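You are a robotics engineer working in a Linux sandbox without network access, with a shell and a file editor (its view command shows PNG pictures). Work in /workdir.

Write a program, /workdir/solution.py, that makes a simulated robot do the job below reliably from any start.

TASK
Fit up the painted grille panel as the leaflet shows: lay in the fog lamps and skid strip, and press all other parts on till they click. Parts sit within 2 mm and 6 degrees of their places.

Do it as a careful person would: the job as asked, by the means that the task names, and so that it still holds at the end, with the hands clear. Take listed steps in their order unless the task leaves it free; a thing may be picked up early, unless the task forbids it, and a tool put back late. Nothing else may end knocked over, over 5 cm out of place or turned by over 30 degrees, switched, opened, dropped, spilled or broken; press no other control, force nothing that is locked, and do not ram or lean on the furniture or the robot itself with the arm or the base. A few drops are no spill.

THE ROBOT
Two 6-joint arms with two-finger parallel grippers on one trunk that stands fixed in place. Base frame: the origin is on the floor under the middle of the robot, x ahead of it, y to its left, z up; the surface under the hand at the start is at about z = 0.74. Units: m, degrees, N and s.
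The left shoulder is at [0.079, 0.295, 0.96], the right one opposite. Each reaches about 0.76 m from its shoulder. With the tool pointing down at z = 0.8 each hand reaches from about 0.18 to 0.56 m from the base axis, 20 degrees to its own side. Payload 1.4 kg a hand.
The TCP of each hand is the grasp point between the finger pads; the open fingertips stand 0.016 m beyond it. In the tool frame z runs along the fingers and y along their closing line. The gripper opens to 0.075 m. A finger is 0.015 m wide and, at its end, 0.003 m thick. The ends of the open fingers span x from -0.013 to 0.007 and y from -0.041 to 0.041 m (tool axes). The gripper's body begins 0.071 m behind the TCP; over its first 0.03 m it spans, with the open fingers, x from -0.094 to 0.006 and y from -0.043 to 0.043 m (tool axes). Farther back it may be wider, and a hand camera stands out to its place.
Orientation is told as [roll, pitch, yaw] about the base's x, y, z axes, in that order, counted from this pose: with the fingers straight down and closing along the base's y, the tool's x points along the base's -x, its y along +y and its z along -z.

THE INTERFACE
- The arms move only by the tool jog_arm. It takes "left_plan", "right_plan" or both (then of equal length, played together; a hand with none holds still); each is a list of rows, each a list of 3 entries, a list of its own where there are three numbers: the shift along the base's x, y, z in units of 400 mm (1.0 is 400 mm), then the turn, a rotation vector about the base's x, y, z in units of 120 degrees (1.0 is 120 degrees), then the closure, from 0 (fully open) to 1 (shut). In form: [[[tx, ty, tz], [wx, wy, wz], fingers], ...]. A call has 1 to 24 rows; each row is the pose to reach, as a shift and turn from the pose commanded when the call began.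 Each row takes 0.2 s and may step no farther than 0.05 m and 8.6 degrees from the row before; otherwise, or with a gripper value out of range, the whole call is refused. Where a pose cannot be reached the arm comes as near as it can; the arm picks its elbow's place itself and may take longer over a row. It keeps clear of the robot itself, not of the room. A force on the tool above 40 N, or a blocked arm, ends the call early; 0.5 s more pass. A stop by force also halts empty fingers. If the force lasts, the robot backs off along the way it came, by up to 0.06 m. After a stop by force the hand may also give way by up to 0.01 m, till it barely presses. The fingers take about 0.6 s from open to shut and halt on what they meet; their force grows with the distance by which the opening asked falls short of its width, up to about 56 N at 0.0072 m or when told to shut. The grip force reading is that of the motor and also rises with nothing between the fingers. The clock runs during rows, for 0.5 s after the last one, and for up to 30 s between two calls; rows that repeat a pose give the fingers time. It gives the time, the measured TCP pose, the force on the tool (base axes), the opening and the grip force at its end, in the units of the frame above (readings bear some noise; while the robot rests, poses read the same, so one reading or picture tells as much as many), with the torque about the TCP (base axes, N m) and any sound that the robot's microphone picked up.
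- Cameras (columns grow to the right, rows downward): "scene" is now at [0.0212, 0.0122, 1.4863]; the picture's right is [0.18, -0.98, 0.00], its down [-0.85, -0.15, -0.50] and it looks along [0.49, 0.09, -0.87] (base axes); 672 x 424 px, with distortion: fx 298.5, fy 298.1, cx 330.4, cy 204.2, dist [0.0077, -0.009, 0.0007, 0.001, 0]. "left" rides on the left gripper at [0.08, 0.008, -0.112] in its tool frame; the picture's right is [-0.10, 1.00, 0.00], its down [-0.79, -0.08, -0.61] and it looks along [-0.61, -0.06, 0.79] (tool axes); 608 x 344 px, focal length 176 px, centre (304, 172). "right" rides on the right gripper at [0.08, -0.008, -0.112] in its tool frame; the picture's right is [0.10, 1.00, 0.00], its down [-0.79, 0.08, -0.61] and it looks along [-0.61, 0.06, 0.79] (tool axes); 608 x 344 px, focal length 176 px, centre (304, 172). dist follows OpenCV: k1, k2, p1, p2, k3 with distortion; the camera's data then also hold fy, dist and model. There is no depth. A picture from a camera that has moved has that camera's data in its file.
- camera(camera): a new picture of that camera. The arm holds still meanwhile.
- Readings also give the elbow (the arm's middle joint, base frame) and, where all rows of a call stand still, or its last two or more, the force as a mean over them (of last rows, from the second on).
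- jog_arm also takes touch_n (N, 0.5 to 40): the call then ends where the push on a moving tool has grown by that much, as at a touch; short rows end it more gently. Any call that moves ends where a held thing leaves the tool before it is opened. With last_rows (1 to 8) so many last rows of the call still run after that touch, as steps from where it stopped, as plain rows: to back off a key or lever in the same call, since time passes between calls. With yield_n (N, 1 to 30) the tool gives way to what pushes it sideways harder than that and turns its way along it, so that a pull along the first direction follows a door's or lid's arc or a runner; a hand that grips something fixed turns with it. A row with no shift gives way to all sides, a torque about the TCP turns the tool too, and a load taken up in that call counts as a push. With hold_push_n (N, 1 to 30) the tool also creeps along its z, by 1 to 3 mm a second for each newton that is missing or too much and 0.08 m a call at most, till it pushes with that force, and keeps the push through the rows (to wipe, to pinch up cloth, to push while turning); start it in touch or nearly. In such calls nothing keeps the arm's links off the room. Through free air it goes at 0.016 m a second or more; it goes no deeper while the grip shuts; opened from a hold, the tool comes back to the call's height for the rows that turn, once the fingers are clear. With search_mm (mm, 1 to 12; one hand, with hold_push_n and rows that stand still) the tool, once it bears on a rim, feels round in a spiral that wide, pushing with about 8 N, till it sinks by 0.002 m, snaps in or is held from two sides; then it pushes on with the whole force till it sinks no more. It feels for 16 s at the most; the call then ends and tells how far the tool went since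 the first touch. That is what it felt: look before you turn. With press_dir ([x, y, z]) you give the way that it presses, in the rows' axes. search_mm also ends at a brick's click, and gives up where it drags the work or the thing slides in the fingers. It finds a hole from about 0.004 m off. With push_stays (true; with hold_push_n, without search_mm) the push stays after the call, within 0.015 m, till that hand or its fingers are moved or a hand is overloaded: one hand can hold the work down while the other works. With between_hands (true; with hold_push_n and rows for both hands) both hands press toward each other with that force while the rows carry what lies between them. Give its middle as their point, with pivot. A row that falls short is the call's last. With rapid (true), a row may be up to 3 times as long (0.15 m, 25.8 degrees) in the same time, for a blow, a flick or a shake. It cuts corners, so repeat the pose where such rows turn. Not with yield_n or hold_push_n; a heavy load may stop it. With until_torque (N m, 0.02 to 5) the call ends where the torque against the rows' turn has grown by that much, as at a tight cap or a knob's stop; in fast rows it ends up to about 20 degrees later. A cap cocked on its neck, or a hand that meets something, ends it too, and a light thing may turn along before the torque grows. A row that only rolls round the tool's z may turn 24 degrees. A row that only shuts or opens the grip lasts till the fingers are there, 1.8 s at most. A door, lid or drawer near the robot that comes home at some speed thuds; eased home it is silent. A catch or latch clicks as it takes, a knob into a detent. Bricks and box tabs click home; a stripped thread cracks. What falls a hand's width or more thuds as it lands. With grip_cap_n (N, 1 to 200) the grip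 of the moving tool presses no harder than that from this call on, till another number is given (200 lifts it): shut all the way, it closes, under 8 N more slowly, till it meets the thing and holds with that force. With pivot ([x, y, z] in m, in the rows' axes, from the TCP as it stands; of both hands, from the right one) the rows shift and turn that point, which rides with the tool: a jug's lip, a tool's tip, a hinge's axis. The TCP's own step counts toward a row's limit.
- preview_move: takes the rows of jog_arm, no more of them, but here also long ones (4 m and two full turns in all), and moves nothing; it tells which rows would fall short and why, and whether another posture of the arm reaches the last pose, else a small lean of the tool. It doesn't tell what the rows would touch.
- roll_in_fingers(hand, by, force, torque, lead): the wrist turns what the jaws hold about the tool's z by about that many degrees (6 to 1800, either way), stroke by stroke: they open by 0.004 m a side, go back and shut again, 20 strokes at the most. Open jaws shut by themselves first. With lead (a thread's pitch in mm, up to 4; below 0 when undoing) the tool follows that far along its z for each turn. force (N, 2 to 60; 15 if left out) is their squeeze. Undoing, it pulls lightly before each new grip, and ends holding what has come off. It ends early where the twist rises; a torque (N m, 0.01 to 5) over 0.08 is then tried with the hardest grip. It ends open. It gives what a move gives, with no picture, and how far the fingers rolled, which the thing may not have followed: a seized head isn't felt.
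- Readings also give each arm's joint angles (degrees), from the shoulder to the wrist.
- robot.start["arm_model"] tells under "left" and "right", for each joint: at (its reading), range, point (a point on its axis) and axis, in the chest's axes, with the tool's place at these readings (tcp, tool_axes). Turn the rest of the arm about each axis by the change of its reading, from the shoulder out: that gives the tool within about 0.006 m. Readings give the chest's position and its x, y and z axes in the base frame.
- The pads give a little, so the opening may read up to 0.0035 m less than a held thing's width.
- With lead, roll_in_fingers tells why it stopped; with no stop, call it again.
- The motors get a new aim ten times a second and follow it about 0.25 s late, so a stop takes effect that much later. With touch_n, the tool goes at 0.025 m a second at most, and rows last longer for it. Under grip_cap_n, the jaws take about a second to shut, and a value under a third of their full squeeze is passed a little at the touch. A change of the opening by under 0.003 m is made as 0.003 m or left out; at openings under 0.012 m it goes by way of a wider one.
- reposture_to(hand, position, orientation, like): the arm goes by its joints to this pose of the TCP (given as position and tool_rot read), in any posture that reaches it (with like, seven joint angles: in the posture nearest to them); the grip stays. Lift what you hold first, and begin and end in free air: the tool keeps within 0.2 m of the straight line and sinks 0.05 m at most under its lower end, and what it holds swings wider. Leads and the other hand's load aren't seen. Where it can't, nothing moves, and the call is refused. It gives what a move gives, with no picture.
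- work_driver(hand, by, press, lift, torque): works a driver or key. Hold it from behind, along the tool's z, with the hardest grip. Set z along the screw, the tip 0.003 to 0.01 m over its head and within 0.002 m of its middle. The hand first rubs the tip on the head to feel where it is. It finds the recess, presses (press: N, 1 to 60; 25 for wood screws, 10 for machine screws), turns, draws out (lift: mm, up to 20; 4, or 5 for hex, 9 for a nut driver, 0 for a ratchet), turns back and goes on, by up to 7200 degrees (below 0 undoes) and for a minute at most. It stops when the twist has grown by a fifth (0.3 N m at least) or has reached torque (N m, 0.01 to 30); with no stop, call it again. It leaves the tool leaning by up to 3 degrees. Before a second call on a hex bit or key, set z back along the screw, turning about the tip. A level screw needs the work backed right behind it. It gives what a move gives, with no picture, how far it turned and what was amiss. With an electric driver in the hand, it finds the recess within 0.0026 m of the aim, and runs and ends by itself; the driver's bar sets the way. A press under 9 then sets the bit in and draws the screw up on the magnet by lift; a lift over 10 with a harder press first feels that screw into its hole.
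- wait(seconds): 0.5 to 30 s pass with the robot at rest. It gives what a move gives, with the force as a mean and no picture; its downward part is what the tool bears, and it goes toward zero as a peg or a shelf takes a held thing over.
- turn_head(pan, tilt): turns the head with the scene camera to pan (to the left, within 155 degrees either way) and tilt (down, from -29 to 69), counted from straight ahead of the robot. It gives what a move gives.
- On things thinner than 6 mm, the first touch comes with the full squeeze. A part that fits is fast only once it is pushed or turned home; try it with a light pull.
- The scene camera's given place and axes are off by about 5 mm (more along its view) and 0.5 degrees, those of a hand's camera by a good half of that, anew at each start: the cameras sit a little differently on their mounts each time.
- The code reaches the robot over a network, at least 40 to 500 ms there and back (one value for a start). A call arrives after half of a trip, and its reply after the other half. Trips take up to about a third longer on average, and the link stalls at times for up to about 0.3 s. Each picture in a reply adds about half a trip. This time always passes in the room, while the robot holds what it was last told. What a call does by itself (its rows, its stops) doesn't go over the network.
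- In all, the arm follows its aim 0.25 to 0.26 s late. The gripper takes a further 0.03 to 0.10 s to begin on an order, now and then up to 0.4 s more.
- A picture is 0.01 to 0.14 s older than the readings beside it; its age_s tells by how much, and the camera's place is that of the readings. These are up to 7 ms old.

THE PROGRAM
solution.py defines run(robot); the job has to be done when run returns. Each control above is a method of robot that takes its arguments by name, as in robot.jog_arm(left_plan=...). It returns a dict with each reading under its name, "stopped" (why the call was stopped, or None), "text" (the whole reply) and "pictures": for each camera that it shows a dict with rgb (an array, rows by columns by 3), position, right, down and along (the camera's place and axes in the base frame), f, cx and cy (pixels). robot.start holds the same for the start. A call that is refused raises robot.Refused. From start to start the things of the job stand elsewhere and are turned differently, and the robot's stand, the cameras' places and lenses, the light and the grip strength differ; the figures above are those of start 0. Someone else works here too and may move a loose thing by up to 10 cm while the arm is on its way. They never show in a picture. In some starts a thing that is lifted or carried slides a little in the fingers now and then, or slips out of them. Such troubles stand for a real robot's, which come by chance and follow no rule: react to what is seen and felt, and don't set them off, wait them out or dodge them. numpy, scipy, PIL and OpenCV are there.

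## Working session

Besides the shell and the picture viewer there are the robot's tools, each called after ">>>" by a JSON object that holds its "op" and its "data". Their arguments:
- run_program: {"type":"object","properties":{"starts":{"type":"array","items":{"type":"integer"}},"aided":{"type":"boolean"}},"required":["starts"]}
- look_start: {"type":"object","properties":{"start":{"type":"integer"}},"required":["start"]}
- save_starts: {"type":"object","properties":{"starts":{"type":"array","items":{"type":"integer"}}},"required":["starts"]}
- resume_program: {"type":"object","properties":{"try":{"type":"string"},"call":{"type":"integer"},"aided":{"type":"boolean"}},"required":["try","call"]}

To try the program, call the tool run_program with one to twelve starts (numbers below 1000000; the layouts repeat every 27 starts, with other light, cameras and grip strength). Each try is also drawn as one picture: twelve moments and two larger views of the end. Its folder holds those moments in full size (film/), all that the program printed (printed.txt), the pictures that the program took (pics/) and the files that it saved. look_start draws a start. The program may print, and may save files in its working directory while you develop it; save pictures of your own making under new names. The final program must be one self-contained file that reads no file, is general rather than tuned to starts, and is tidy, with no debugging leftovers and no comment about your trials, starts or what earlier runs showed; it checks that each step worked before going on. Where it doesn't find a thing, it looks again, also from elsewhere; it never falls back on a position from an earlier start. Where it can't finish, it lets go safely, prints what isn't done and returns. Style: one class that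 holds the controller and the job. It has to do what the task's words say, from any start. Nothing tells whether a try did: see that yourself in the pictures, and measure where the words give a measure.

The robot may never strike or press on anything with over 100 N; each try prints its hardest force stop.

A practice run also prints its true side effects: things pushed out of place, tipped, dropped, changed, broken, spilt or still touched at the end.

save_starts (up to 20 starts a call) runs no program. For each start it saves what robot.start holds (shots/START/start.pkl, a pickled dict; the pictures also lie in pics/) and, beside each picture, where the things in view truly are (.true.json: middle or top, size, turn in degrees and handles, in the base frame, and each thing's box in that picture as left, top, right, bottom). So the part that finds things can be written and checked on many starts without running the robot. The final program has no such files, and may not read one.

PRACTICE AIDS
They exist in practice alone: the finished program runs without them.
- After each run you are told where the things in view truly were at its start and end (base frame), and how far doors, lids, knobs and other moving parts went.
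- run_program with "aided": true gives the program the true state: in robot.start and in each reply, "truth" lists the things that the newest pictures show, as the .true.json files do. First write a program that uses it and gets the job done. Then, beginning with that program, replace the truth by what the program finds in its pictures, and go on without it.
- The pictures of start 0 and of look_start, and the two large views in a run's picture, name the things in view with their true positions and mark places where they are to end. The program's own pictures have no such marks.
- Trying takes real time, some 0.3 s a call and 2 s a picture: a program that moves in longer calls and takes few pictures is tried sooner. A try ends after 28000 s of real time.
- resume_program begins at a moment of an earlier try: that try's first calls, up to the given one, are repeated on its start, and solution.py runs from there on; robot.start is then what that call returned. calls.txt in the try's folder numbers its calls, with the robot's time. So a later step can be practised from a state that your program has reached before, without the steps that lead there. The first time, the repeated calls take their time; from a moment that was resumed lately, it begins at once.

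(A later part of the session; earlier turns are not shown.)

```bash
cd /workdir && sed -n 1,400p src/f_job.py
```

```text
PARKED = {"left": shift(0.12, 0.56, 1.0) @ turn("z", 70 * DEG) @ FINGERS_DOWN,
          "right": shift(0.12, -0.56, 1.0) @ turn("z", -70 * DEG) @ FINGERS_DOWN}
HEAD_TURNS = [(0, 60), (-12, 55), (12, 64)]
EMPTY_GAP = 2 * MM
TIP_GIVE = 0.5 * MM
GRIP_SIGMA = [0.6, 0.3, 0.55, 0.5, 0.7, 0.7]
DIP_SPREAD = np.array([0.5, 1.6, 0]) * MM  # the jaws centre a part, so it is mostly off across their closing line
STIR_FORCES = np.array([(sideways * np.cos(angle), sideways * np.sin(angle), -3)
                        for angle, sideways in enumerate([0, *np.linspace(0.7, 1.7, 19), 0.8, 0])])


class GrilleFitter:
    """The controller and the job. A step that fails raises RuntimeError and is tried again from a fresh look."""

    def __init__(self, robot):
        self.robot = robot
        self.arms = [SimpleNamespace(name=name, belief=new_belief(STATE_SIGMA), joints=np.zeros(6), play=0.0, moves=0,
                                     opening=WIDEST, held=None, parked=False) for name in SHOULDER]
        self.ground, self.table = np.zeros(MAP_SIZE, np.float32), np.zeros(MAP_SIZE, bool)
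        self.unseen, self.room = np.ones(MAP_SIZE), make_room([], self.ground, self.table, [])
        self.panel, self.head_error, self.doubted, self.attempt = None, None, None, ("head", shift())
        self.sightings, self.loose, self.fitted, self.blocks, self.failures, self.clicks = [], [], [], [], [], 0
        self.troubled, self.block_moved, self.rolls_due, self.roll_axis = None, False, 0, np.ones(3)
        self.gains = {camera: colour_balance(read_picture(data)) for camera, data in robot.start["pictures"].items()}
        self.note(robot.start)
        for arm in self.arms:
            arm.belief.mean[GIVE], arm.command = GIVE_MEAN, arm.reading
            arm.mount = inverse(arm.reading) @ read_picture(robot.start["pictures"][arm.name]).pose

    # Moving

    def call(self, control, **arguments):
        """Uses one of the robot's controls, and counts the parts that are heard to click home or come off."""
        try:
            reply = getattr(self.robot, control)(**arguments)
        except self.robot.Refused as refusal:
            raise RuntimeError(f"{control} was refused ({refusal})") from None
        self.clicks += len(re.findall(r"\bsnap\b", reply["text"])) - len(re.findall(r"\bpop\b", reply["text"]))
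        return reply

    def note(self, reply):
        for arm in self.arms:
            reading = shift(*reply[arm.name + "_position"])
            reading[:3, :3] = Rotation.from_euler("xyz", reply[arm.name + "_tool_rot"], degrees=True).as_matrix()
            self.follow(arm, reading @ FINGERS_DOWN)
            arm.gap, arm.force = reply[arm.name + "_gripper_width"], np.array(reply[arm.name + "_wrist_force"])

    def follow(self, arm, reading):
        joints = backward(inverse(SHOULDER[arm.name]) @ reading)
        step = joints - arm.joints
        arm.reading, arm.joints, arm.play = reading, joints, np.clip(arm.play - step[0] / GIVE_MEAN[0], -1, 1)
        keep = np.exp(-norm(step) / 0.6 - min(10 * norm(step), 0.03))
        stretched = 1 + max(50 - joints[2] / DEG, 0) / 8
        loosen(arm.belief, LOCAL, LOCAL_SIGMA * stretched * np.sqrt(1 - keep**2), keep)

    def tool(self, arm, states=None):
        return true_tool(arm, arm.belief.mean if states is None else states, arm.joints)

    def command(self, arm, poses):
        rows = [[(step[:3] / 0.4).tolist(), (step[3:] / DEG / 120).tolist(), float(max(1 - arm.opening / WIDEST, 0))]
                for step in difference(np.array(poses), arm.command)]
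        reply = self.call("jog_arm", **{arm.name + "_plan": rows})
        self.note(reply)
        arm.parked, arm.command = False, poses[-1]
        return reply

    def jog(self, arm, goals, speed):
        """Commands a list of poses; raises if the arm is stopped on the way."""
        poses = [arm.command]
        for goal in goals:
            step = to_vector(inverse(poses[-1]) @ goal)
            count = int(max(5 * norm(step[:3]) / speed, norm(step[3:]) / (8 * DEG))) + 1
            poses += list(poses[-1] @ to_pose(np.outer(np.arange(1, count + 1) / count, step)))
        for first in range(1, len(poses), 24):
            reply = self.command(arm, poses[first:first + 24])
            if "robot's body" in reply["text"]:
                self.command(arm, [shift(0.025, 0, 0.02) @ arm.command] * 3)
            if reply["stopped"] or "out of reach" in reply["text"]:
                arm.command, arm.moves = arm.reading, 0
                raise RuntimeError(f"the {arm.name} arm was held up ({reply['stopped'] or 'out of reach'})")

    def steer(self, arm, waypoints, speed):
        """Goes through joint readings, leading each joint by its friction. Returns how far off the tool ends."""
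        lead = np.clip(backward(inverse(SHOULDER[arm.name]) @ arm.command) - arm.joints, -FRICTION, FRICTION)
        waypoints, commands = limited(waypoints), []
        for last, joints in zip([arm.joints, *waypoints], waypoints):
            sliding = FRICTION * np.sign(joints - last)
            lead = sliding + (lead - sliding) * np.exp(-np.abs(joints - last) / (0.15 * DEG))
            commands.append(SHOULDER[arm.name] @ forward(joints + lead))
        commands = np.array(commands + commands[-1:] * 2)
        cramped = np.maximum(4 * MM - platform_gap(apply(commands, whole_hand(arm.gap))), 0)
        self.jog(arm, shift(x=cramped) @ commands, speed)
        return difference(arm.reading, SHOULDER[arm.name] @ forward(waypoints[-1]))

    def go(self, arm, *tools, speed=0.06):
        """Takes the tool along straight lines through poses in the room. Returns how far off it ends."""
        route = [self.tool(arm)]
        for tool in tools:
            step = to_vector(inverse(route[-1]) @ tool)
            count = int(6 * norm(step[:3]) / speed) + 1
            route += list(route[-1] @ to_pose(np.outer(np.arange(1, count + 1) / count, step)))
        return self.steer(arm, joints_for(arm, np.array(route[1:])), 0.2)[:3]

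    def settle(self, arm, tool, tolerance):
        """Goes to a pose more exactly than friction allows in one move. The longer that takes, the less it asks for."""
        lead, error = np.zeros(3), difference(self.tool(arm), tool)[:3]
        for step in range(12):
            if norm(error) < tolerance * max(step / 3.5, 1):
                break
            error = self.go(arm, shift(*lead) @ tool) + lead
            lead = np.clip(lead - 0.6 * np.clip(error, -4 * MM, 4 * MM), -10 * MM, 10 * MM)

    def set_jaws(self, arm, opening):
        arm.opening = opening
        self.jog(arm, [arm.command] * 5, 0.2)

    def rise(self, arm, height):
        self.go(arm, shift(z=height) @ self.tool(arm))

    def touch_down(self, arm, tool):
        """Lowers the tool a little past a pose, and farther if need be, until something bears it."""
        for beyond in (6 * MM, 11 * MM, 17 * MM, 24 * MM):
            if self.go(arm, backed_off(tool, -beyond), speed=0.025)[2] > 3.2 * MM:
                return
        raise RuntimeError(f"the {arm.name} hand met nothing on its way down")

    def press(self, arm):
        """Bears straight down, harder each time, until there is a click. Then eases off the same way."""
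        rest, clicks = arm.joints, self.clicks
        give = yielding(rest)[2]
        most = 0.21 / norm((forward(rest - give) - forward(rest))[:3, 3])
        for force in np.unique(np.minimum([12, 19, 24, 28, 31], most)):
            aim = arm.joints - force * give
            self.jog(arm, [SHOULDER[arm.name] @ forward(aim)] * 3, 0.08)
            if self.clicks > clicks or norm(arm.force) > 30:
                break
        self.jog(arm, SHOULDER[arm.name] @ forward(np.linspace(aim, rest, 5)), 0.12)

    def travel(self, arm, tool):
        for other in self.arms:
            if other is not arm:
                self.park(other)
        self.attempt = arm.name, tool
        self.cross(arm, joints_for(arm, tool))

    def park(self, arm):
        if not arm.parked:
            self.cross(arm, backward(inverse(SHOULDER[arm.name]) @ PARKED[arm.name]))
            arm.parked = True

    def cross(self, arm, goal):
        """Up, across and down to a posture, drawing the arm in or out if something tall stands in the way."""
        count = int(np.abs((goal - arm.joints) * [1.5, 1, 1, 1, 1, 1]).max() / (6 * DEG)) + 2
        direct = true_tool(arm, arm.belief.mean, np.linspace(arm.joints, goal, count))
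        points = whole_hand(arm.gap)
        if arm.held:
            points = np.vstack([points, apply(self.in_hand(arm), arm.held.kind.shape.points[::5])])
        inward = unit((SHOULDER[arm.name] - direct)[:, :2, 3])
        inward *= np.minimum(3 * np.sin(np.linspace(0, np.pi, count)), 1)[:, None]
        routes = []
        for pull in (0, -0.04, 0.04, -0.08, 0.08, -0.14, 0.14, 0.2) if count > 3 else (0,):
            route = shift(*(pull * inward).T) @ direct
            level = (route[:, 2, 3] - clearance(self.room.coarse, apply(route, points))).max() + 0.02
            route[:, 2, 3] = np.maximum(route[:, 2, 3], min(level, 0.87))
            joints = limited(joints_for(arm, route))
            swept = apply(true_tool(arm, arm.belief.mean, joints), points)
            cramped, blocked = np.maximum(0.015 - platform_gap(swept), 0), clearance(self.room.coarse, swept) < 0
            routes.append((abs(pull) + np.sum(20 * cramped + blocked), joints))
        joints = min(routes, key=lambda entry: entry[0])[1]
        descent = joints[-1] + np.outer([0, 0, 0.1, 0.5, 1], goal - joints[-1])
        error = self.steer(arm, np.vstack([joints[:1], joints, descent]), 0.12 if arm.held else 0.22)
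        # The robot doesn't tell which pose it was last commanded; moves through free air show it.
        arm.moves += 1
        arm.command = nudged(arm.command, arm.command[:3, 3], error / min(arm.moves, 6))

    # Seeing

    def take_picture(self, camera):
        picture = read_picture(self.call("camera", camera=camera)["pictures"][camera])
        picture.rgb = np.minimum(picture.rgb * self.gains[camera], 255)
        return picture

    def hand_bodies(self, arm):
        return [(FINGERS[side], shift(y=side * arm.gap / 2)) for side in FINGERS] + [(PALM, shift())]

    def fixed_bodies(self):
        return [(PANEL, self.panel)] + bodies_of(self.fitted)

    def camera(self, arm, states):
        return self.tool(arm, states) @ arm.mount @ to_pose(states[..., MOUNT])

    def in_view(self, arm, leaving_out):
        """The bodies that may hide something from a hand's camera, in its frame."""
        if arm.held:
            arm.held.pose = self.part_pose(arm)
        parts = without(self.fitted + self.loose + [arm.held], [None, *leaving_out])
        bodies = moved(self.tool(arm), self.hand_bodies(arm)) + bodies_of(parts)
        return moved(inverse(self.camera(arm, arm.belief.mean)), bodies)

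    def look(self, arm, doubted=None):
        """Takes a picture with a hand's camera and learns from the panel in it where the hand truly is."""
        picture = self.take_picture(arm.name)
        self.follow(arm, picture.pose @ inverse(arm.mount))
        marks = [part for part in without(self.fitted, [doubted]) if WOOD not in part.kind.shape.colours]
        least_share = 0.5
        for doubt, least_length in ((0, 30), (0.25, 90)):
            belief = deepcopy(arm.belief)
            for block in (OFFSETS, BASE):
                loosen(belief, block, doubt * STATE_SIGMA[block], 1)
            fit = trace(picture, belief, lambda states: inverse(self.camera(arm, states)),
                        [(PANEL, self.panel)] + bodies_of(marks), self.in_view(arm, marks))
            picture.placed = (fit.share > least_share and fit.length > least_length
                              and fit.surprise < min(3 + fit.length / 60, 14 * fit.share - 4))
            if picture.placed:
                arm.belief = fit
                break
            least_share = np.clip(fit.share + 0.25, 0.6, 0.75)
        picture.pose = self.camera(arm, arm.belief.mean)
        return picture

    def attend(self, arm, pose, about, sigma):
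        """Starts a new estimate of the pose of a part: in the room or, if it is held, in the tool's frame."""
        arm.focus = pose, about
        loosen(arm.belief, PART, np.multiply(sigma, [MM, MM, MM, DEG, DEG, DEG]))

    def in_hand(self, arm, states=None):
        return nudged(*arm.focus, (arm.belief.mean if states is None else states)[..., PART])

    def part_pose(self, arm, states=None):
        return self.tool(arm, states) @ self.in_hand(arm, states) if arm.held else self.in_hand(arm, states)

    def sight(self, arm, part):
        """Learns from a new picture where the attended part is against the hand. Returns whether it may be there."""
        picture = self.look(arm, part)
        others = self.in_view(arm, [part]) + [(PANEL, inverse(picture.pose) @ self.panel)]
        fit = trace(picture, arm.belief, lambda states: inverse(self.camera(arm, states)) @ self.part_pose(arm, states),
                    [(part.kind.shape, shift())], others)
        if fit.share > 0.4 and fit.surprise < 8 * fit.share:
            arm.belief = fit
        part.pose = self.part_pose(arm)
        if part.kind in SLATS and lengthwise_error(picture, part, others) > 8 * MM:
            return False
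        return fit.share > 0.35 or fit.length <= 10 * fit.share

    def calibrate(self, arm):
        """Finds the hand's camera against its fingers, then the arm's errors from views of the panel."""
        side = np.sign(SHOULDER[arm.name][1, 3])
        centre = apply(self.panel, [-0.1 * side, -0.03, 0])
        centre[0] = min(centre[0], 0.45)
        bearing = heading(centre - SHOULDER[arm.name][:3, 3])
        self.travel(arm, shift(0.4, 0.42 * side, 0.86) @ turn("y", 10 * DEG) @ FINGERS_DOWN)
        for opening in (WIDEST, 0.025):
            self.set_jaws(arm, opening)
            fit = trace(self.take_picture(arm.name), arm.belief,
                        lambda states: inverse(arm.mount @ to_pose(states[..., MOUNT])), self.hand_bodies(arm), [])
            if fit.share > 0.5:
                arm.belief = fit
        placed = 0
        for yaw, pitch, height in ((0, -10, 0.11), (70, -10, 0.08), (30, -32, 0.08), (-40, -5, 0.08), (0, 0, 0.13)):
            self.travel(arm, shift(*centre) @ shift(z=height) @ turn("z", bearing + side * yaw * DEG)
                        @ turn("y", pitch * DEG) @ FINGERS_DOWN)
            placed += self.look(arm).placed
            if placed == 4:
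                break
        if placed < 2:
            raise RuntimeError(f"the {arm.name} hand's camera doesn't find the panel")

    def take_stock(self, leaving_out=None):
        """Decides which sighting is which part, and maps all that may be in the way."""
        self.loose = identify(self.sightings, [kind for kind in LEAFLET for _ in self.open_seats(kind)])
        strays = [matches[0] for matches in others_than(self.sightings, self.loose) if matches[0].worth > 0.3]
        bodies = self.fixed_bodies() + bodies_of(without(self.blocks + self.loose + strays, [leaving_out]))
        self.room = make_room(bodies, self.ground, self.table, self.failures)

    def notice(self, picture, hiding=()):
        """Brings the sightings up to date with a picture."""
        view = lay_out(picture, [*self.fixed_bodies(), (PLATFORM, shift()), *hiding])
        view.bulky = set_aside_bulky(view)
        view.present &= ~grown(self.ground > 0, 6 * MM)
        found = find_things(view, [kind for kind in LEAFLET if self.open_seats(kind)])
        self.sightings, self.blocks = merge_sightings(self.sightings, found, view), find_block(view) or self.blocks
        self.unseen *= np.where(view.scanned, np.where(grown(view.present, 0.015), 0.4, 0.04), 1)
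        self.take_stock()
        return view

    def survey(self):
        """Looks over the table from the head, with both arms out of the way."""
        for arm in self.arms:
            self.park(arm)
        pan, tilt = HEAD_TURNS[len(self.failures) % len(HEAD_TURNS)]
        self.call("turn_head", pan=pan, tilt=tilt)
        picture = self.take_picture("scene")
        if self.panel is None:
            self.panel, self.head_error = find_panel(picture)
        picture.pose, self.unseen[:], self.ground[:] = picture.pose @ self.head_error, 1, 0
        view = self.notice(picture)
        self.ground, self.table = np.float32((TABLE_Z + 0.25) * view.bulky), ~grown(~view.table, 0.02)
        self.take_stock()

    def view_spots(self, spots, weights, arms, doubted=()):
        """Takes a hand's camera over some spots. Doubted parts count only if they are seen anew."""
        self.sightings = others_than(self.sightings, doubted)
        self.take_stock()
        arm, tool = plan_view(arms, self.room, spots, weights)
        self.travel(arm, tool)
        return self.notice(self.look(arm), moved(self.tool(arm), self.hand_bodies(arm)))

    def missing(self, kind):
        """Whether a kind is still to be found. A slat's length is only sure once all slats are told apart."""
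        return any(self.open_seats(other) and not of_kind(self.loose, other)
                   for other in (SLATS if kind in SLATS else [kind]))

    def look_for(self, kind):
        """Looks with the hands' cameras wherever the table has been seen least, until a part of a kind turns up."""
        spots = MAP_POINTS[::8, ::8]
        for _ in range(3 if of_kind(self.loose, kind) else 10):
            likely = (grown(self.table, 0.07) & (self.room.coarse < TABLE_Z + MM))[::8, ::8]
            likely &= (reach_to(spots) < LONGEST_REACH) & (spots[..., 0] > 0.16)
            self.view_spots(spots[likely], self.unseen[::8, ::8][likely], self.arms)
            if not self.missing(kind):
                return

    # Handling

    def choose(self, parts, stopover=None):
        """Plans the next carry for whichever of some like parts and whichever of their seats go together best."""
        options = []
        for part in parts:
            self.take_stock(part)
            options += [(plan_carry(self.arms, self.room, part, seat, stopover=False), seat)
                        for seat in self.open_seats(part.kind)]
        plan, seat = min(options, key=lambda option: (option[0].cost, option[0].reach))
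        self.take_stock(plan.part)
        # Half-hidden slats may be mistaken for one another, so one of them is first laid out in the open.
        unsure = [kind for kind in SLATS
                  if self.open_seats(kind) and not any(part.whole for part in of_kind(self.loose, kind))]
        return plan_carry(self.arms, self.room, plan.part, seat, plan.part.kind in unsure[1:] or stopover)

    def single_out(self, kind, fetched=None):
        """Finds a part of a kind, makes sure of it from close by, and returns the plan for it.

        fetched: an earlier sighting of the very part that is wanted, if it is only to be brought nearer.
        """
        surveyed = False
        for _ in range(7):
            if (self.missing(kind) or fetched and len(of_kind(self.loose, kind)) < len(kind.seats)) and not surveyed:
                self.survey()
                surveyed = True
            if self.missing(kind):
                self.look_for(kind)
            parts = of_kind(self.loose, kind)
            if not parts:
                break
            plan = self.choose([nearest(parts, fetched)] if fetched else parts)
            extent = np.array([max(kind.length, kind.width), kind.width, 0]) / 2 + 0.02
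            spots = apply(shift(*middle(plan.part)[:2], TABLE_Z + 0.01) @ turn("z", heading(plan.part.pose[:, 0])),
                          [extent * (x, y, 0) for x in (-1, -0.5, 0, 0.5, 1) for y in (-1, 0, 1)])
            arms = [plan.arm] if plan.cost < 200 else self.arms
            view = self.view_spots(spots, np.ones(len(spots)), arms, [plan.part])
            seen = [part for part in of_kind(self.loose, kind)
                    if part.eye is view.eye and (part.whole or norm(middle(part) - middle(plan.part)) < 8 * MM)]
            if seen:
                return self.choose([nearest(seen, plan.part)], bool(fetched) or None)
            self.failures.append(self.attempt)
        raise RuntimeError(f"no {kind.name} is in sight")

    def awkward(self, plan):
        """Whether a grip is too far off, slants badly, or has no room. Small round caps spring out of a scant grip."""
        grasp = plan.part.pose @ plan.approach
        limit = 120 if plan.part.kind in (SENSOR, TOWING_COVER) and not plan.part.tilt else 400
        return (plan.cost > limit or abs(grasp[2, 1]) > 0.37
                or clearance(self.room.fine, apply(grasp, finger_points(plan.width + 2 * MM))) < 0)

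    def shove(self, part, arm, route):
        self.set_jaws(arm, 0)
        self.take_stock()
        self.travel(arm, shift(z=0.03) @ route[0])
        self.look(arm)
        for height in (0.02, 0):
            self.settle(arm, shift(z=height) @ route[0], 1.5 * MM)
        self.go(arm, *route[1:], speed=0.03)
        part.pose = route[2] @ inverse(route[1]) @ part.pose
        clear = route[0] @ inverse(route[1]) @ route[2]
        self.go(arm, shift(z=3 * MM) @ clear, shift(z=0.03) @ clear)

    def make_way(self, plan):
        """Slides the block a little aside if it hems a part in, or else an awkward part. Returns whether it did."""
        for block in self.blocks:
            if not self.block_moved and plan.cost > 150 and beside(block, [plan.part]):
                self.take_stock(block)
                shove = plan_shove(self.arms, self.room, block, *ways_apart(block, beside(block, self.loose)))
                if shove:
                    self.block_moved = True
                    self.shove(block, *shove)
                    return True
        self.take_stock(plan.part)
        if plan.part.kind.length < 0.1 and self.awkward(plan):
            shove = plan_shove(self.arms, self.room, plan.part, *ways_to_ease(self.arms, self.room, plan.part))
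```

```bash
cd /workdir && sed -n 400,750p src/f_job.py
```

```text
            shove = plan_shove(self.arms, self.room, plan.part, *ways_to_ease(self.arms, self.room, plan.part))
            if shove:
                self.shove(plan.part, *shove)
                return True
        return False

    def get_at(self, kind, fetched=None):
        """Returns the plan for a part, after making way for the fingers if it is awkward to grip where it lies."""
        plan = self.single_out(kind, fetched)
        for _ in range(4):
            if not self.make_way(plan):
                break
            plan = self.single_out(kind, fetched and plan.part)
        if np.isinf(plan.cost):
            raise RuntimeError(f"the {kind.name} is out of reach")
        return plan

    def astride(self, plan):
        """The pose in which the open fingers stand round a part. If they slant, the lower one gets more room."""
        grasp = plan.part.pose @ plan.approach
        return grasp @ shift(y=-4 * MM * grasp[2, 1])

    def hover(self, plan, height):
        """The pose over a part from which the fingers come down round it."""
        grasp = self.astride(plan)
        return backed_off(grasp, height - clearance(self.room.coarse, apply(grasp, fingertips(plan.width + 6 * MM))))

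    def sidestep(self, plan):
        """Where a wall leaves a finger no room to come down, lowers the hand farther out and then closes up."""
        arm, grasp, top = plan.arm, self.astride(plan), apply(plan.part.pose, plan.part.kind.shape.corners)[:, 2].max()
        low = backed_off(grasp, top + 5 * MM - lowest(grasp, fingertips(arm.gap)))
        steps = np.array([0, 2, -2, 4, -4, 6, -6, 8, -8, 10, -10]) * MM
        fingers = apply(low @ shift(y=steps), finger_points(arm.gap + 6 * MM))
        step = steps[np.argmax(clearance(self.room.fine, fingers) > 0)]
        if step:
            self.go(arm, self.hover(plan, 0.004) @ shift(y=step), *low @ shift(y=[step, -0.4 * step]), speed=0.02)

    def feel_table(self, arm, floor):
        """Touches the table to learn the hand's height. Returns whether it got down to it."""
        self.touch_down(arm, floor)
        tips = whole_hand(arm.gap)
        tip = tips[apply(self.tool(arm), tips)[:, 2].argmin()]
        fit = adjust(arm.belief, lambda states: apply(self.tool(arm, states), tip)[:, 2:] + TIP_GIVE - TABLE_Z,
                     sigma=0.4 * MM)
        roomy = clearance(self.room.fine, apply(floor, finger_points(arm.gap + 8 * MM) * [1.3, 1, 1])) > 0
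        reached = fit.surprise < 3.5 or roomy and lowest(self.tool(arm), tips) < TABLE_Z + 7 * MM
        if reached:
            arm.belief = fit
        return reached

    def straddle(self, plan):
        """Lowers the open fingers round a part and, where the hand has room for it, feels the table with them."""
        arm, part, drift = plan.arm, plan.part, np.zeros(2)
        for _ in range(3):
            if not self.sight(arm, part) and self.doubted != len(self.fitted):
                self.doubted = len(self.fitted)  # once is enough: chrome may show no outline from here
                raise RuntimeError(f"the {part.kind.name} isn't where it was seen")
            grasp = self.astride(plan)
            floor = shift(*-drift) @ backed_off(grasp, TABLE_Z - lowest(grasp, whole_hand(arm.gap)))
            self.settle(arm, shift(*-drift) @ self.hover(plan, 0.004), (arm.gap - plan.width) / 5)
            self.sidestep(plan)
            if clearance(self.room.coarse, apply(floor, HAND_POINTS)) < 0.9 * HEADROOM:
                self.settle(arm, backed_off(grasp, max(floor[2, 3] - grasp[2, 3], 0)), 1.3 * MM)
            elif self.feel_table(arm, floor):
                loosen(arm.belief, PART, [2.5 * MM, 2.5 * MM, 0, 0, 0, 0], 1)
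                self.sight(arm, part)
            short = difference(self.tool(arm), grasp)[2]
            if short < 3 * MM:
                return
            drift += 0.5 * difference(self.tool(arm), backed_off(grasp, short))[:2]
            self.go(arm, self.hover(plan, 0.01))
        raise RuntimeError(f"the fingers don't get round the {part.kind.name}")

    def pick(self, plan):
        arm, part, kind = plan.arm, plan.part, plan.part.kind
        low = shift(z=-0.01) @ part.pose @ plan.approach
        spares = [spare for spare in (9 * MM, 12 * MM, 16 * MM)
                  if clearance(self.room.fine, apply(low, finger_points(plan.width + spare + 4 * MM))) > 0]
        self.set_jaws(arm, plan.width + max(spares, default=6 * MM))
        self.take_stock()
        self.travel(arm, self.hover(plan, 0.011))
        yaw_doubt = 8 if part.tilt else 0.3 / kind.length if kind.length else 0
        self.attend(arm, part.pose, middle(part), [3.5, 3.5, 0, 0, 0, yaw_doubt])
        self.straddle(plan)
        grasp = aim = part.pose @ plan.approach
        if plan.seat is None:  # a grip that falls short may flick the part out of reach
            deeper = min(lowest(grasp, fingertips(plan.width)) - TABLE_Z, 4 * MM)
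            aim = shift(*grasp[:3, 2] * [4 * MM, 4 * MM, deeper]) @ grasp
        lift = max(TABLE_Z + MM - lowest(aim, fingertips(arm.gap)), 0)  # fingers that drag on the table don't line up
        self.settle(arm, shift(z=lift) @ aim, 1.3 * MM)
        if lift > 2 * MM:
            self.rise(arm, -lift - 4 * MM)
        self.set_jaws(arm, 0)
        if kind in SLATS and plan.seat is not None and abs(arm.gap + MM - kind.height) < 0.8 * MM:
            self.rolls_due = 1
            raise RuntimeError(f"the {kind.name} lies on its side")
        if arm.gap < EMPTY_GAP or abs(arm.gap + MM - plan.width) > (1.8 * MM if plan.seat is not None else 0.025):
            raise RuntimeError(f"the fingers missed the {kind.name}")
        slip = to_vector(shift(*-PAD) @ inverse(self.tool(arm)) @ grasp @ shift(*PAD)) * [1, 0, 1, 0, 1, 0]
        if plan.seat is None:  # slanting jaws tip what they grip
            upright = self.tool(arm)[2, :3]
            slip[3:] += 0.6 * upright[1] * np.cross([0, 1, 0], upright)
        arm.held, self.sightings = part, others_than(self.sightings, [part])
        self.take_stock()
        self.attend(arm, nudged(inverse(plan.grip), PAD, slip), PAD, GRIP_SIGMA)
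        if plan.seat is not None:
            self.sight(arm, part)
        arm.taken_from = self.part_pose(arm)
        self.rise(arm, 0.015)

    def check_grip(self, arm):
        """Makes sure that the part is still held, and looks where the hand is. Returns whether the panel was seen."""
        if arm.gap < EMPTY_GAP:
            raise RuntimeError(f"the {arm.held.kind.name} slipped out of the fingers")
        return self.look(arm).placed

    def holding_at(self, arm, pose, height=0.0):
        return shift(z=height) @ pose @ inverse(self.in_hand(arm))

    def let_go(self, arm):
        arm.held = None
        self.set_jaws(arm, arm.gap + 0.009)
        if abs(self.tool(arm)[2, 1]) > 0.8:  # the lower finger lies under the part
            self.go(arm, shift(z=-0.006) @ backed_off(self.tool(arm), 0.012), speed=0.03)
        self.rise(arm, 0.035)

    def put_down(self, arm, pose):
        part = arm.held
        self.travel(arm, self.holding_at(arm, pose, 0.02))
        self.check_grip(arm)
        self.touch_down(arm, self.holding_at(arm, pose))
        if difference(self.part_pose(arm), pose)[2] > 0.012 and pose is not arm.taken_from:
            raise RuntimeError(f"something is in the way of setting the {part.kind.name} down")
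        self.rise(arm, 0.5 * MM)
        part.pose = shift(*difference(self.part_pose(arm), pose)[:2]) @ pose
        self.let_go(arm)
        self.sightings.append([part])
        self.take_stock()

    def dip(self, arm, pose):
        """Sets the held part down at a pose, stirs it round lightly and bears down. Returns how far off it is."""
        kind = arm.held.kind
        heights = kind.stub + np.array([4, 3, -2]) * MM
        lift = max(heights[0] - difference(self.part_pose(arm), pose)[2], 0)
        self.go(arm, shift(z=lift) @ self.tool(arm), *self.holding_at(arm, pose, heights), speed=0.035)
        rim = joints_for(arm, self.holding_at(arm, pose, heights[-1]))
        give = yielding(rim, self.in_hand(arm)[:3, 3])
        push = max((16 if kind in SLATS else 11) * MM / (give[2] ** 2 @ STIFFNESS), 4)
        self.steer(arm, rim + np.vstack([STIR_FORCES, np.linspace(STIR_FORCES[-1], [0, 0, -push], 3)]) @ give, 0.2)
        self.check_grip(arm)
        return difference(self.part_pose(arm), pose)

    def slide_in(self, arm, pose):
        """Slides the held strip to and fro, and ends where it lies lower. Returns whether its recess stops it."""
        places = [to_vector(inverse(pose) @ self.part_pose(arm))]
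        for along in np.copysign(1, places[0][4]) * np.array([0.02, -0.024, 0.02, -0.02]):
            self.go(arm, *[self.holding_at(arm, pose @ shift(x), -6 * MM) for x in (0, along)])
            self.check_grip(arm)
            places.append(to_vector(inverse(pose) @ self.part_pose(arm)))
            slid, _, risen = (places[-1] - places[-2])[:3]
            if len(places) > 2 and abs(slid) < 9 * MM and risen < MM:
                return True
        return False

    def sink_in(self, arm, pose, lenience):
        """Pushes a held part that has begun to go in on down. Returns whether it is then in its seat."""
        kind, first = arm.held.kind, difference(self.part_pose(arm), pose)
        if first[2] > 0.9 * kind.stub or kind is SKID_STRIP and not self.slide_in(arm, pose):
            return False
        self.go(arm, shift(z=-difference(self.part_pose(arm), pose)[2] - 2 * MM) @ self.tool(arm), speed=0.035)
        self.check_grip(arm)
        askew = out_of_line(kind, self.part_pose(arm), pose) / lenience
        if kind is SKID_STRIP:
            return askew < 3.3 * MM
        if kind in SLATS and askew > 2.3 * MM:
            return False
        errors = np.array([first, difference(self.part_pose(arm), pose)])
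        deep = errors[:, 2].min() < 0.35 * kind.stub * lenience
        centred = np.abs(errors[:, :2] @ unit(self.tool(arm)[:2, 1])).max() < 2.2 * MM * lenience
        return deep and centred and norm(errors[1, :2]) < 6.5 * MM

    def insert(self, plan):
        """Dips the held part at its seat, and at points round it, until it sinks in."""
        arm, kind, clicks = plan.arm, plan.part.kind, self.clicks
        self.travel(arm, self.holding_at(arm, plan.end, kind.stub + 0.016))
        self.check_grip(arm)
        self.go(arm, self.holding_at(arm, plan.end, kind.stub + 0.005))
        if not self.check_grip(arm):
            raise RuntimeError(f"the seat of the {kind.name} isn't in sight")
        drift = 0.3 * difference(self.part_pose(arm), plan.end) * [1, 1, 0, 0, 0, 1]
        closing, unloaded = turn("z", heading(self.tool(arm)[:, 1])), arm.belief
        for dip in range(14):
            arm.belief = deepcopy(unloaded)
            aim = shift(*apply(closing, DIP_SPREAD * dip**0.5 * turn("z", 2.4 * dip)[:3, 1])) @ plan.end
            error = self.dip(arm, nudged(aim, aim[:3, 3], -drift))
            drift += 0.2 * error * [1, 1, 0, 0, 0, 1] / max(norm(error[:2]) / (4 * MM), 1)
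            if self.sink_in(arm, plan.end, 1 + 0.06 * dip) or self.clicks > clicks:
                return
        if kind in SLATS and self.troubled == len(self.fitted):
            self.rolls_due = 2  # it may have been turned over, and looks the same upside down
        raise RuntimeError(f"the {kind.name} doesn't go in")

    def click_due(self):
        return self.clicks < sum(part.kind.clicks for part in self.fitted)

    def push_home(self, part):
        if not self.click_due():
            return
        opening = 0.047 if part.kind is LAMP_RING else 0.0
        self.take_stock()
        arm, tool = plan_press(self.arms, self.room, part, opening)
        self.set_jaws(arm, opening)
        self.travel(arm, shift(z=0.014) @ tool)
        self.look(arm)
        self.settle(arm, shift(z=0.009) @ tool, 2 * MM)
        self.touch_down(arm, tool)
        self.press(arm)
        self.rise(arm, 0.02)

    def is_home(self, plan, lenience):
        """Whether the last part has clicked or, if it is the strip, is seen to lie in its recess."""
        arm, part = plan.arm, plan.part
        if part.kind is not SKID_STRIP:
            return not self.click_due()
        self.attend(arm, plan.seat, middle(part), [2, 2.5, 1.5, 0, 0, 0.6])
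        seen = self.sight(arm, part)
        error, part.pose = out_of_line(part.kind, part.pose, plan.seat), plan.seat
        return seen and error < 2.3 * MM * lenience

    def take_back(self, plan):
        """Grips the last part again, where it was let go or else where it sits when it is home."""
        arm = plan.arm
        for grasp in (plan.left_at, plan.end @ plan.grip):
            self.set_jaws(arm, plan.width + 0.011)
            self.travel(arm, shift(z=0.025) @ grasp)
            self.look(arm, plan.part)
            for height in (0.015, 0):
                self.settle(arm, shift(z=height) @ grasp, 1.3 * MM)
            self.set_jaws(arm, 0)
            if arm.gap > EMPTY_GAP:
                break
        arm.held = self.fitted.pop()
        self.attend(arm, inverse(plan.grip), PAD, GRIP_SIGMA)
        self.take_stock()

    # The job

    def open_seats(self, kind):
        taken = [part.pose for part in of_kind(self.fitted, kind)]
        return [seat for seat in self.panel @ kind.seats if not any(np.allclose(seat, pose) for pose in taken)]

    def far_parts(self):
        """The parts that will be hard to get at once the panel is fitted up. Some may be hidden behind it."""
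        for side in (-1, 1):
            spots = apply(self.panel, [(side * x, y, TABLE_Z - PANEL_Z)
                                       for x in np.linspace(0, 0.24, 9) for y in (0.13, 0.15)])
            self.view_spots(spots, np.ones(len(spots)), self.arms)
        seated = [(kind.shape, seat) for kind in LEAFLET for seat in self.open_seats(kind)]
        room = make_room(self.fixed_bodies() + seated, self.ground, self.table, [])
        return [part for part in self.loose if trouble_to_grip(self.arms, room, part, part.pose[None]) > 110]

    def fetch(self, part):
        plan = self.get_at(part.kind, part)
        self.pick(plan)
        self.put_down(plan.arm, plan.end)

    def roll(self, part):
        """Rolls a slat onto its next face, the same way round as before, or else brings it to where that is easy."""
        sense = np.copysign(1, part.pose[:3, 0] @ self.roll_axis)
        plan = plan_roll(self.arms, self.room, part, sense)
        if plan.cost > 260:
            self.fetch(part)
            return
        self.pick(plan)
        self.put_down(plan.arm, plan.end)
        self.rolls_due, self.roll_axis = self.rolls_due - 1, sense * plan.end[:3, 0]

    def lay_in(self, kind):
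        """Takes one part of a kind to a seat, putting it down for a better grip on the way if need be."""
        for _ in range(4):
            if self.rolls_due:
                self.roll(self.single_out(kind).part)
        for _ in range(4):
            plan = self.get_at(kind)
            self.pick(plan)
            if plan.seat is not None:
                self.insert(plan)
                plan.part.pose, plan.left_at, plan.arm.held = plan.seat, self.tool(plan.arm), None
                self.fitted.append(plan.part)
                return plan
            self.put_down(plan.arm, plan.end)
        raise RuntimeError(f"the {kind.name} can't be gripped as its seat needs")

    def free_hands(self):
        for arm in self.arms:
            if arm.held and arm.gap > EMPTY_GAP:
                self.rise(arm, 0.03)
                self.put_down(arm, arm.taken_from)
            elif not arm.parked:
                self.let_go(arm)
        self.take_stock()

    def report(self, trouble):
        """Tells of a mishap, and keeps the pose that led to it so that the next plan avoids it."""
        print(f"Trouble: {trouble}.")
        self.failures.append(self.attempt)
        self.troubled = len(self.fitted)

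    def persist(self, step, *arguments):
        """Does a step, trying again in another way after each mishap."""
        for attempt in range(8):
            try:
                if attempt:
                    self.free_hands()
                return step(*arguments)
            except (RuntimeError, ValueError) as trouble:
                self.report(trouble)
        raise RuntimeError("too many mishaps")

    def fit(self, kind):
        """Lays a part in and presses it home. One that isn't home then is taken out and laid in anew."""
        for lenience in (1, 1.4, 1.8):
            plan = self.persist(self.lay_in, kind)
            self.persist(self.free_hands)
            self.persist(self.push_home, plan.part)
            if self.persist(self.is_home, plan, lenience):
                return
            self.report(f"the {kind.name} isn't home")
            self.persist(self.take_back, plan)
            self.persist(self.free_hands)
        raise RuntimeError(f"the {kind.name} doesn't go home")

    def run(self):
        try:
            self.persist(self.survey)
            for arm in self.arms:
                self.persist(self.calibrate, arm)
            for part in self.persist(self.far_parts):
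                try:
                    self.persist(self.fetch, part)
                except RuntimeError:
                    self.persist(self.free_hands)
            for kind in LEAFLET:
                for _ in kind.seats:
                    self.fit(kind)
        except RuntimeError:
            self.persist(self.free_hands)
            names = [kind.name for kind in LEAFLET for _ in kind.seats]
            print("Not done:", ", ".join(names[len(self.fitted) - self.click_due():]))
        for arm in self.arms:
            self.persist(self.park, arm)
```

```bash
cd /workdir && cat src/e_finding.py
```

```text
# Finding things. A picture is laid out on the map, and shapes are matched against what differs from the table.

SMALLEST_PATCH = 80 * MM**2 / MAP_CELL**2
UNSEEN_EVIDENCE = np.float32(-0.05)
TABLE_COLOUR = np.float32([182, 144, 94])


def patches_of(mask):
    """The cells of each connected patch that is large enough to matter."""
    _, labels, sizes, _ = cv2.connectedComponentsWithStats(np.uint8(mask))
    return [np.argwhere(labels == label) for label in range(1, len(sizes)) if sizes[label, 4] > SMALLEST_PATCH]


def mask_of(cells):
    mask = np.zeros(MAP_SIZE, bool)
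    mask[tuple(cells.T)] = True
    return mask


def hull_of(patches):
    hull = np.zeros(MAP_SIZE, np.uint8)
    cv2.fillConvexPoly(hull, cv2.convexHull(np.int32(np.vstack(patches)[:, ::-1])), 1)
    return hull > 0


def warmth_of(colours):
    """How much redder than blue colours are. The table's wood is, and no part is."""
    return (colours[..., 0] - colours[..., 2]) / (colours[..., 0] + colours[..., 2] + 20)


def colour_balance(picture):
    """The gains that take out a camera's colour cast, judged by the table."""
    wood = picture.rgb[(warmth_of(picture.rgb) > 0.15) & (picture.rgb.mean(-1) > 60)]
    gains = TABLE_COLOUR / np.median(np.vstack([wood, TABLE_COLOUR]), 0)
    return gains / gains.min()


def lay_out(picture, bodies):
    """How much each cell of the map speaks for each colour (1) or for bare table (-1), where the table is in sight.

    bodies: what is known to hide the table, the panel first.
    """
    points = apply(inverse(picture.pose), MAP_POINTS)
    pixels = project(picture, points)
    flat = (np.indices(picture.rgb.shape[1::-1]).T[::2, ::2] - picture.middle) / picture.focal
    rays = unit(np.dstack([flat, np.ones(flat.shape[:2])]))
    hidden = np.isfinite(cast(moved(inverse(picture.pose), bodies), rays.reshape(-1, 3))[0]).reshape(rays.shape[:2])
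    steep = norm(points) < 1.8 * (picture.pose[2, 3] - TABLE_Z)
    seen = steep & in_frame(picture, pixels) & ~grown(sample(np.float32(hidden), pixels / 2) > 0.3, 3 * MM)
    view = sample(picture.rgb, pixels)
    light, warmth = view.mean(-1), warmth_of(view)
    wood = ~grown(~seen | (warmth < 0.2) | (light < 60), 7 * MM)
    stretches, panel = patches_of(wood), np.column_stack(map_cells(apply(bodies[0][1], PANEL.corners)))
    table = hull_of([panel] + [cells for cells in stretches if len(cells) > 0.06 * max(map(len, stretches))])
    scanned, seen = seen, seen & table
    if wood.any():
        light, warmth = light / np.median(light[wood]), warmth / np.median(warmth[wood])
    present = np.clip(np.maximum((0.55 - warmth) / 0.2, (0.62 - 0.25 * warmth - light) / 0.12), -1, 1)
    blue, dark, pale = np.clip([-4 * warmth - 0.4, (0.7 - light) / 0.3, (light - 0.7) / 0.3], 0, 1)
    fits = [np.full(MAP_SIZE, 0.3), 1.5 * dark - 0.5 - 0.5 * blue, 1.3 * np.maximum(blue, 0.7 * pale) - 0.3,
            1 - 0.8 * dark - blue, 2 * pale - 1 - blue, 0.9 - blue]
    evidence = np.float32([np.where(present > 0, present * fit, present) for fit in fits])
    evidence[BLACK] = np.maximum(evidence[BLACK], np.clip((0.56 - light) / 0.2, -1, 0.4) - blue)
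    evidence[CHROME] = np.maximum(evidence[CHROME], cv2.dilate(evidence[CHROME], np.ones((3, 3))) - 0.6)
    return SimpleNamespace(evidence=np.where(seen, evidence, UNSEEN_EVIDENCE), seen=seen, scanned=scanned, table=table,
                           present=~grown(~grown(seen & (present > 0), 2 * MM), 2 * MM), light=light,
                           picture=picture, eye=picture.pose[:3, 3])


def score_of(match):
    return match.score


def match_shape(view, evidence, cells, kind, tilt, yaw):
    """The best place among some cells for a part that lies in this way, with how well it explains them."""
    pose = lying(kind, *MAP_POINTS[tuple((cells.min(0) + cells.max(0)) // 2)][:2], yaw, tilt)
    solids, fallen = [apply(pose, solid) - view.eye for solid in kind.shape.solids], tilt in kind.falls
    colours = np.where(fallen & (kind.shape.colours == WOOD), BLUE, kind.shape.colours)
    shadows = [(view.eye[:2] + s[:, :2] * (TABLE_Z - view.eye[2]) / s[:, 2:] - MAP_CORNER) / MAP_CELL for s in solids]
    corner = np.floor(np.vstack(shadows).min(0)).astype(int)
    template = np.full(np.int32(np.vstack(shadows).max(0) - corner + 2), 255, np.uint8)
    for index in np.argsort([-norm(solid.mean(0)) for solid in solids]):
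        corners = shadows[index] - corner - 0.5 * unit(shadows[index] - shadows[index].mean(0))
        cv2.fillConvexPoly(template, cv2.convexHull(np.int32(16 * corners[:, ::-1])), int(colours[index]), shift=4)
    extent = np.ptp(cells, axis=0)
    play = np.minimum(np.maximum(extent, template.shape - extent) // 2, 80) + 8
    window = np.ix_(*(np.arange(corner[k] - play[k], corner[k] + play[k] + template.shape[k]) % MAP_SIZE[k]
                      for k in (0, 1)))
    scores = sum(cv2.matchTemplate(evidence[colour][window], np.float32(template == colour), cv2.TM_CCORR)
                 for colour in set(colours))
    offset = np.unravel_index(scores.argmax(), scores.shape) - play
    covered = (np.argwhere(template < 255) + corner + offset) % MAP_SIZE
    seen = view.seen[tuple(covered.T)]
    return SimpleNamespace(kind=kind, tilt=tilt, yaw=yaw, fallen=fallen, pose=shift(*offset * MAP_CELL) @ pose,
                           covered=covered, score=scores.max() * (0.9 * seen.mean() if fallen else 1),
                           quality=scores.max() / ((seen & (template[template < 255] != WOOD)).sum() + 10))


def outline_shown(picture, match):
    """How well a picture bears out the outline of a match."""
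    fit = trace(picture, new_belief([2 * MM, 2 * MM, MM, 0, 0, 6 * DEG]),
                lambda states: inverse(picture.pose) @ nudged(match.pose, middle(match), states),
                [(match.kind.shape, shift())], [])
    return fit.share * fit.length


def match_patch(view, cells, kinds):
    """For each kind of part, its best match with a patch of cells or some of it; the best of these comes first."""
    evidence = np.where(view.seen & ~grown(mask_of(cells), 4 * MM), np.float32(-1), view.evidence)
    evidence[WOOD] = np.maximum(evidence[WOOD], 0)
    angles = np.arange(0, 180, 0.5) * DEG
    across = np.column_stack([-np.sin(angles), np.cos(angles)]) @ cells.T
    profiles = [np.convolve(np.bincount(np.int32(4 * (row - row.min()))), np.ones(12)) for row in across]
    direction = angles[np.argmax([np.square(profile).sum() for profile in profiles])]
    matches = []
    for kind in [kind for kind in kinds if kind.width * max(kind.width, kind.length) < 6 * len(cells) * MAP_CELL**2]:
        ways = []
        upright_yaws = range(-15, 16, 3) if kind.length > 0.1 else range(0, 180, 15) if kind.length else [0]
        for tilt in [*kind.tilts, *kind.falls]:
            yaws = range(0, 360, 20) if tilt else upright_yaws
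            rough = max((match_shape(view, evidence, cells, kind, tilt, direction + yaw * DEG) for yaw in yaws),
                        key=score_of)
            yaws = rough.yaw + np.arange(-4, 5) * 0.8 * MM / kind.shape.radius
            ways.append(max((match_shape(view, evidence, cells, kind, tilt, yaw) for yaw in yaws), key=score_of))
        usual = [way for way in ways if way.quality > 0.5 and not way.fallen] or ways[:1]
        usual = max(usual, key=lambda way: len(usual) > 1 and outline_shown(view.picture, way))
        matches.append(max([usual, *ways[len(kind.tilts):]], key=score_of))
    return sorted(matches, key=score_of, reverse=True)


def set_aside_bulky(view):
    """The cells that bulky things take up. They count as unseen from here on; what only borders on them doesn't."""
    bulky = np.zeros(MAP_SIZE, bool)
    for cells in patches_of(view.present):
        area, sides = len(cells) * MAP_CELL**2, np.multiply(cv2.minAreaRect(np.int32(cells))[1], MAP_CELL)
        if area > min(max(0.006, 0.6 * sides.prod(), 0.045 * sides.max()), 0.03):
            core = ~grown(~mask_of(cells), 0.03)
            body = mask_of(cells) & grown(core, 0.043 if core.any() else np.inf)
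            # A smaller patch may be just the label of a carton that has the colour of the table.
            bulky |= cv2.dilate(np.uint8(body), np.ones((15, 75) if area < 0.02 else (1, 1))) > 0
            view.seen &= ~body
    view.present &= ~bulky
    view.evidence[:, ~view.seen] = UNSEEN_EVIDENCE
    return bulky


def find_things(view, kinds):
    """The sightings on the table, each a list of what it may be."""
    sightings, solid = [], ~grown(view.evidence[WOOD] <= 0, 2.5 * MM)
    bridged = view.present | grown(view.present, 0.025) & ~view.seen
    patches = [cells[view.present[tuple(cells.T)]] for cells in patches_of(bridged)]
    while patches:
        cells = patches.pop()
        likely = (len(cells) > SMALLEST_PATCH and solid[tuple(cells.T)].any()
                  and reach_to(MAP_POINTS[tuple(cells.T)]).min() < LONGEST_REACH)
        matches = match_patch(view, cells, kinds) if likely else []
        if matches and matches[0].quality > 0.3:
            best = matches[0]
            taken = grown(hull_of([best.covered]), 4 * MM)
            rest = mask_of(cells) & ~taken
            if len(cells) - rest.sum() > 0.8 * SMALLEST_PATCH:
                round_it = grown(taken, 3 * MM) & ~taken
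                whole = view.seen[taken | grown(mask_of(cells), 4 * MM) & grown(taken, 0.025)].mean() > 0.985
                merit = best.quality - view.evidence[:, round_it][1:].max(0).mean()
                for match in matches:
                    match.whole, match.eye = whole, view.eye
                    match.worth = merit - 0.35 + 3 * (match.score / best.score - 1)
                sightings.append(matches)
                patches += patches_of(rest)
    return sightings


def identify(sightings, kinds):
    """The parts that the sightings most likely are, given that each entry of kinds is there once."""
    worths = [[max([0] + [match.worth for match in matches if match.kind is kind]) for kind in kinds]
              for matches in sightings]
    pairs = zip(*linear_sum_assignment(np.reshape(worths, (len(sightings), len(kinds))), maximize=True))
    return [match for row, column in pairs for match in sightings[row]
            if match.kind is kinds[column] and match.worth == worths[row][column]]


def without(things, unwanted):
    return [thing for thing in things if not any(thing is other for other in unwanted)]


def others_than(sightings, parts):
    return [matches for matches in sightings if len(without(matches, parts)) == len(matches)]


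def of_kind(parts, kind):
    return [part for part in parts if part.kind is kind]


def bodies_of(parts):
    return [(part.kind.shape, part.pose) for part in parts]


def middle(part):
    return apply(part.pose, part.kind.shape.centre)


def nearest(parts, other):
    return min(parts, key=lambda part: norm(middle(part) - middle(other)))


def beside(block, parts):
    return [part for part in parts if norm(middle(part) - middle(block)) < 0.1]


def out_of_line(kind, pose, seat):
    """How far the worse end of a long part lies beside its seat."""
    error = to_vector(inverse(seat) @ pose)
    return abs(error[1]) + abs(error[5]) * kind.length / 2


def lengthwise_error(picture, part, others):
    """How far, at least, a slat lies along itself from where it is thought to be. Its sides don't show that."""
    half = round(part.kind.length / 2 / MM)
    line = np.outer(np.arange(-half - 40, half + 40), [MM, 0, 0]) + [0, 0, part.kind.height]
    points = apply(inverse(picture.pose) @ part.pose, line)
    pixels = project(picture, points)
    seen = in_frame(picture, pixels) & np.isinf(cast(others, unit(points))[0])
    seen &= norm(points) < 2 * (picture.pose[2, 3] - TABLE_Z)
    covered = np.clip((0.18 - warmth_of(sample(picture.rgb, pixels[None])[0])) / 0.05, -1, 1) * seen
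    scores = np.convolve(covered, np.ones(2 * half), "valid")
    return (scores.max() - scores[40]) * MM


def overlap(part, other):
    """Whether two sightings are of the same thing."""
    first, second = (apply(p.pose, p.kind.shape.centre + np.outer(np.linspace(-0.3, 0.3, 15), [p.kind.length, 0, 0]))
                     for p in (part, other))
    return norm(first[:, None, :2] - second[:, :2]).min() < 0.008 + 0.3 * (part.kind.width + other.kind.width)


def merge_sightings(known, found, view):
    """What is known after a new view. Of two sightings of a thing, the fuller or else the closer one counts."""
    def rank(match):
        return match.whole, match.eye[2] < 1.3 if match.whole else match.score

    def gone(match):
        on_it, round_it = (map_cells(apply(match.pose, scale * match.kind.shape.points)) for scale in (1, 1.3))
        bare = view.seen[round_it].all() and view.present[on_it].mean() < 0.4
        return bare and not any(overlap(new[0], match) for new in found)

    better = [new for new in found if not any(overlap(new[0], old[0]) and rank(old[0]) > rank(new[0]) for old in known)]
    return better + [old for old in known if not gone(old[0]) and not any(overlap(new[0], old[0]) for new in better)]


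def find_block(view):
    """The wooden block, which shows only by its four holes, in a list that is empty if it isn't in sight."""
    grain = cv2.blur(np.abs(view.light - cv2.blur(view.light, (21, 21))), (21, 21))
    spots = cv2.morphologyEx(view.light, cv2.MORPH_BLACKHAT, np.ones((9, 9))) - 4 * grain
    spots = cv2.dilate(spots * view.seen, np.ones((3, 3)))
    matches = []
    for yaw in np.arange(0, 90, 3) * DEG:
        holes, diagonals = np.zeros((49, 49), np.uint8), turn("z", yaw + np.arange(45, 360, 90) * DEG)[:, :2, 0]
        holes[tuple(np.int32(24.5 + 32 * MM / MAP_CELL * diagonals.T))] = 1
        _, score, _, (column, row) = cv2.minMaxLoc(cv2.erode(spots, holes))
        matches.append((score, yaw, row, column))
    score, yaw, row, column = max(matches)
    top = MAP_POINTS[row, column] + (view.eye - MAP_POINTS[row, column]) * BLOCK.height / (view.eye[2] - TABLE_Z)
    return [SimpleNamespace(kind=BLOCK, pose=lying(BLOCK, *top[:2], yaw, 0.0))] if score > 0.02 else []
```

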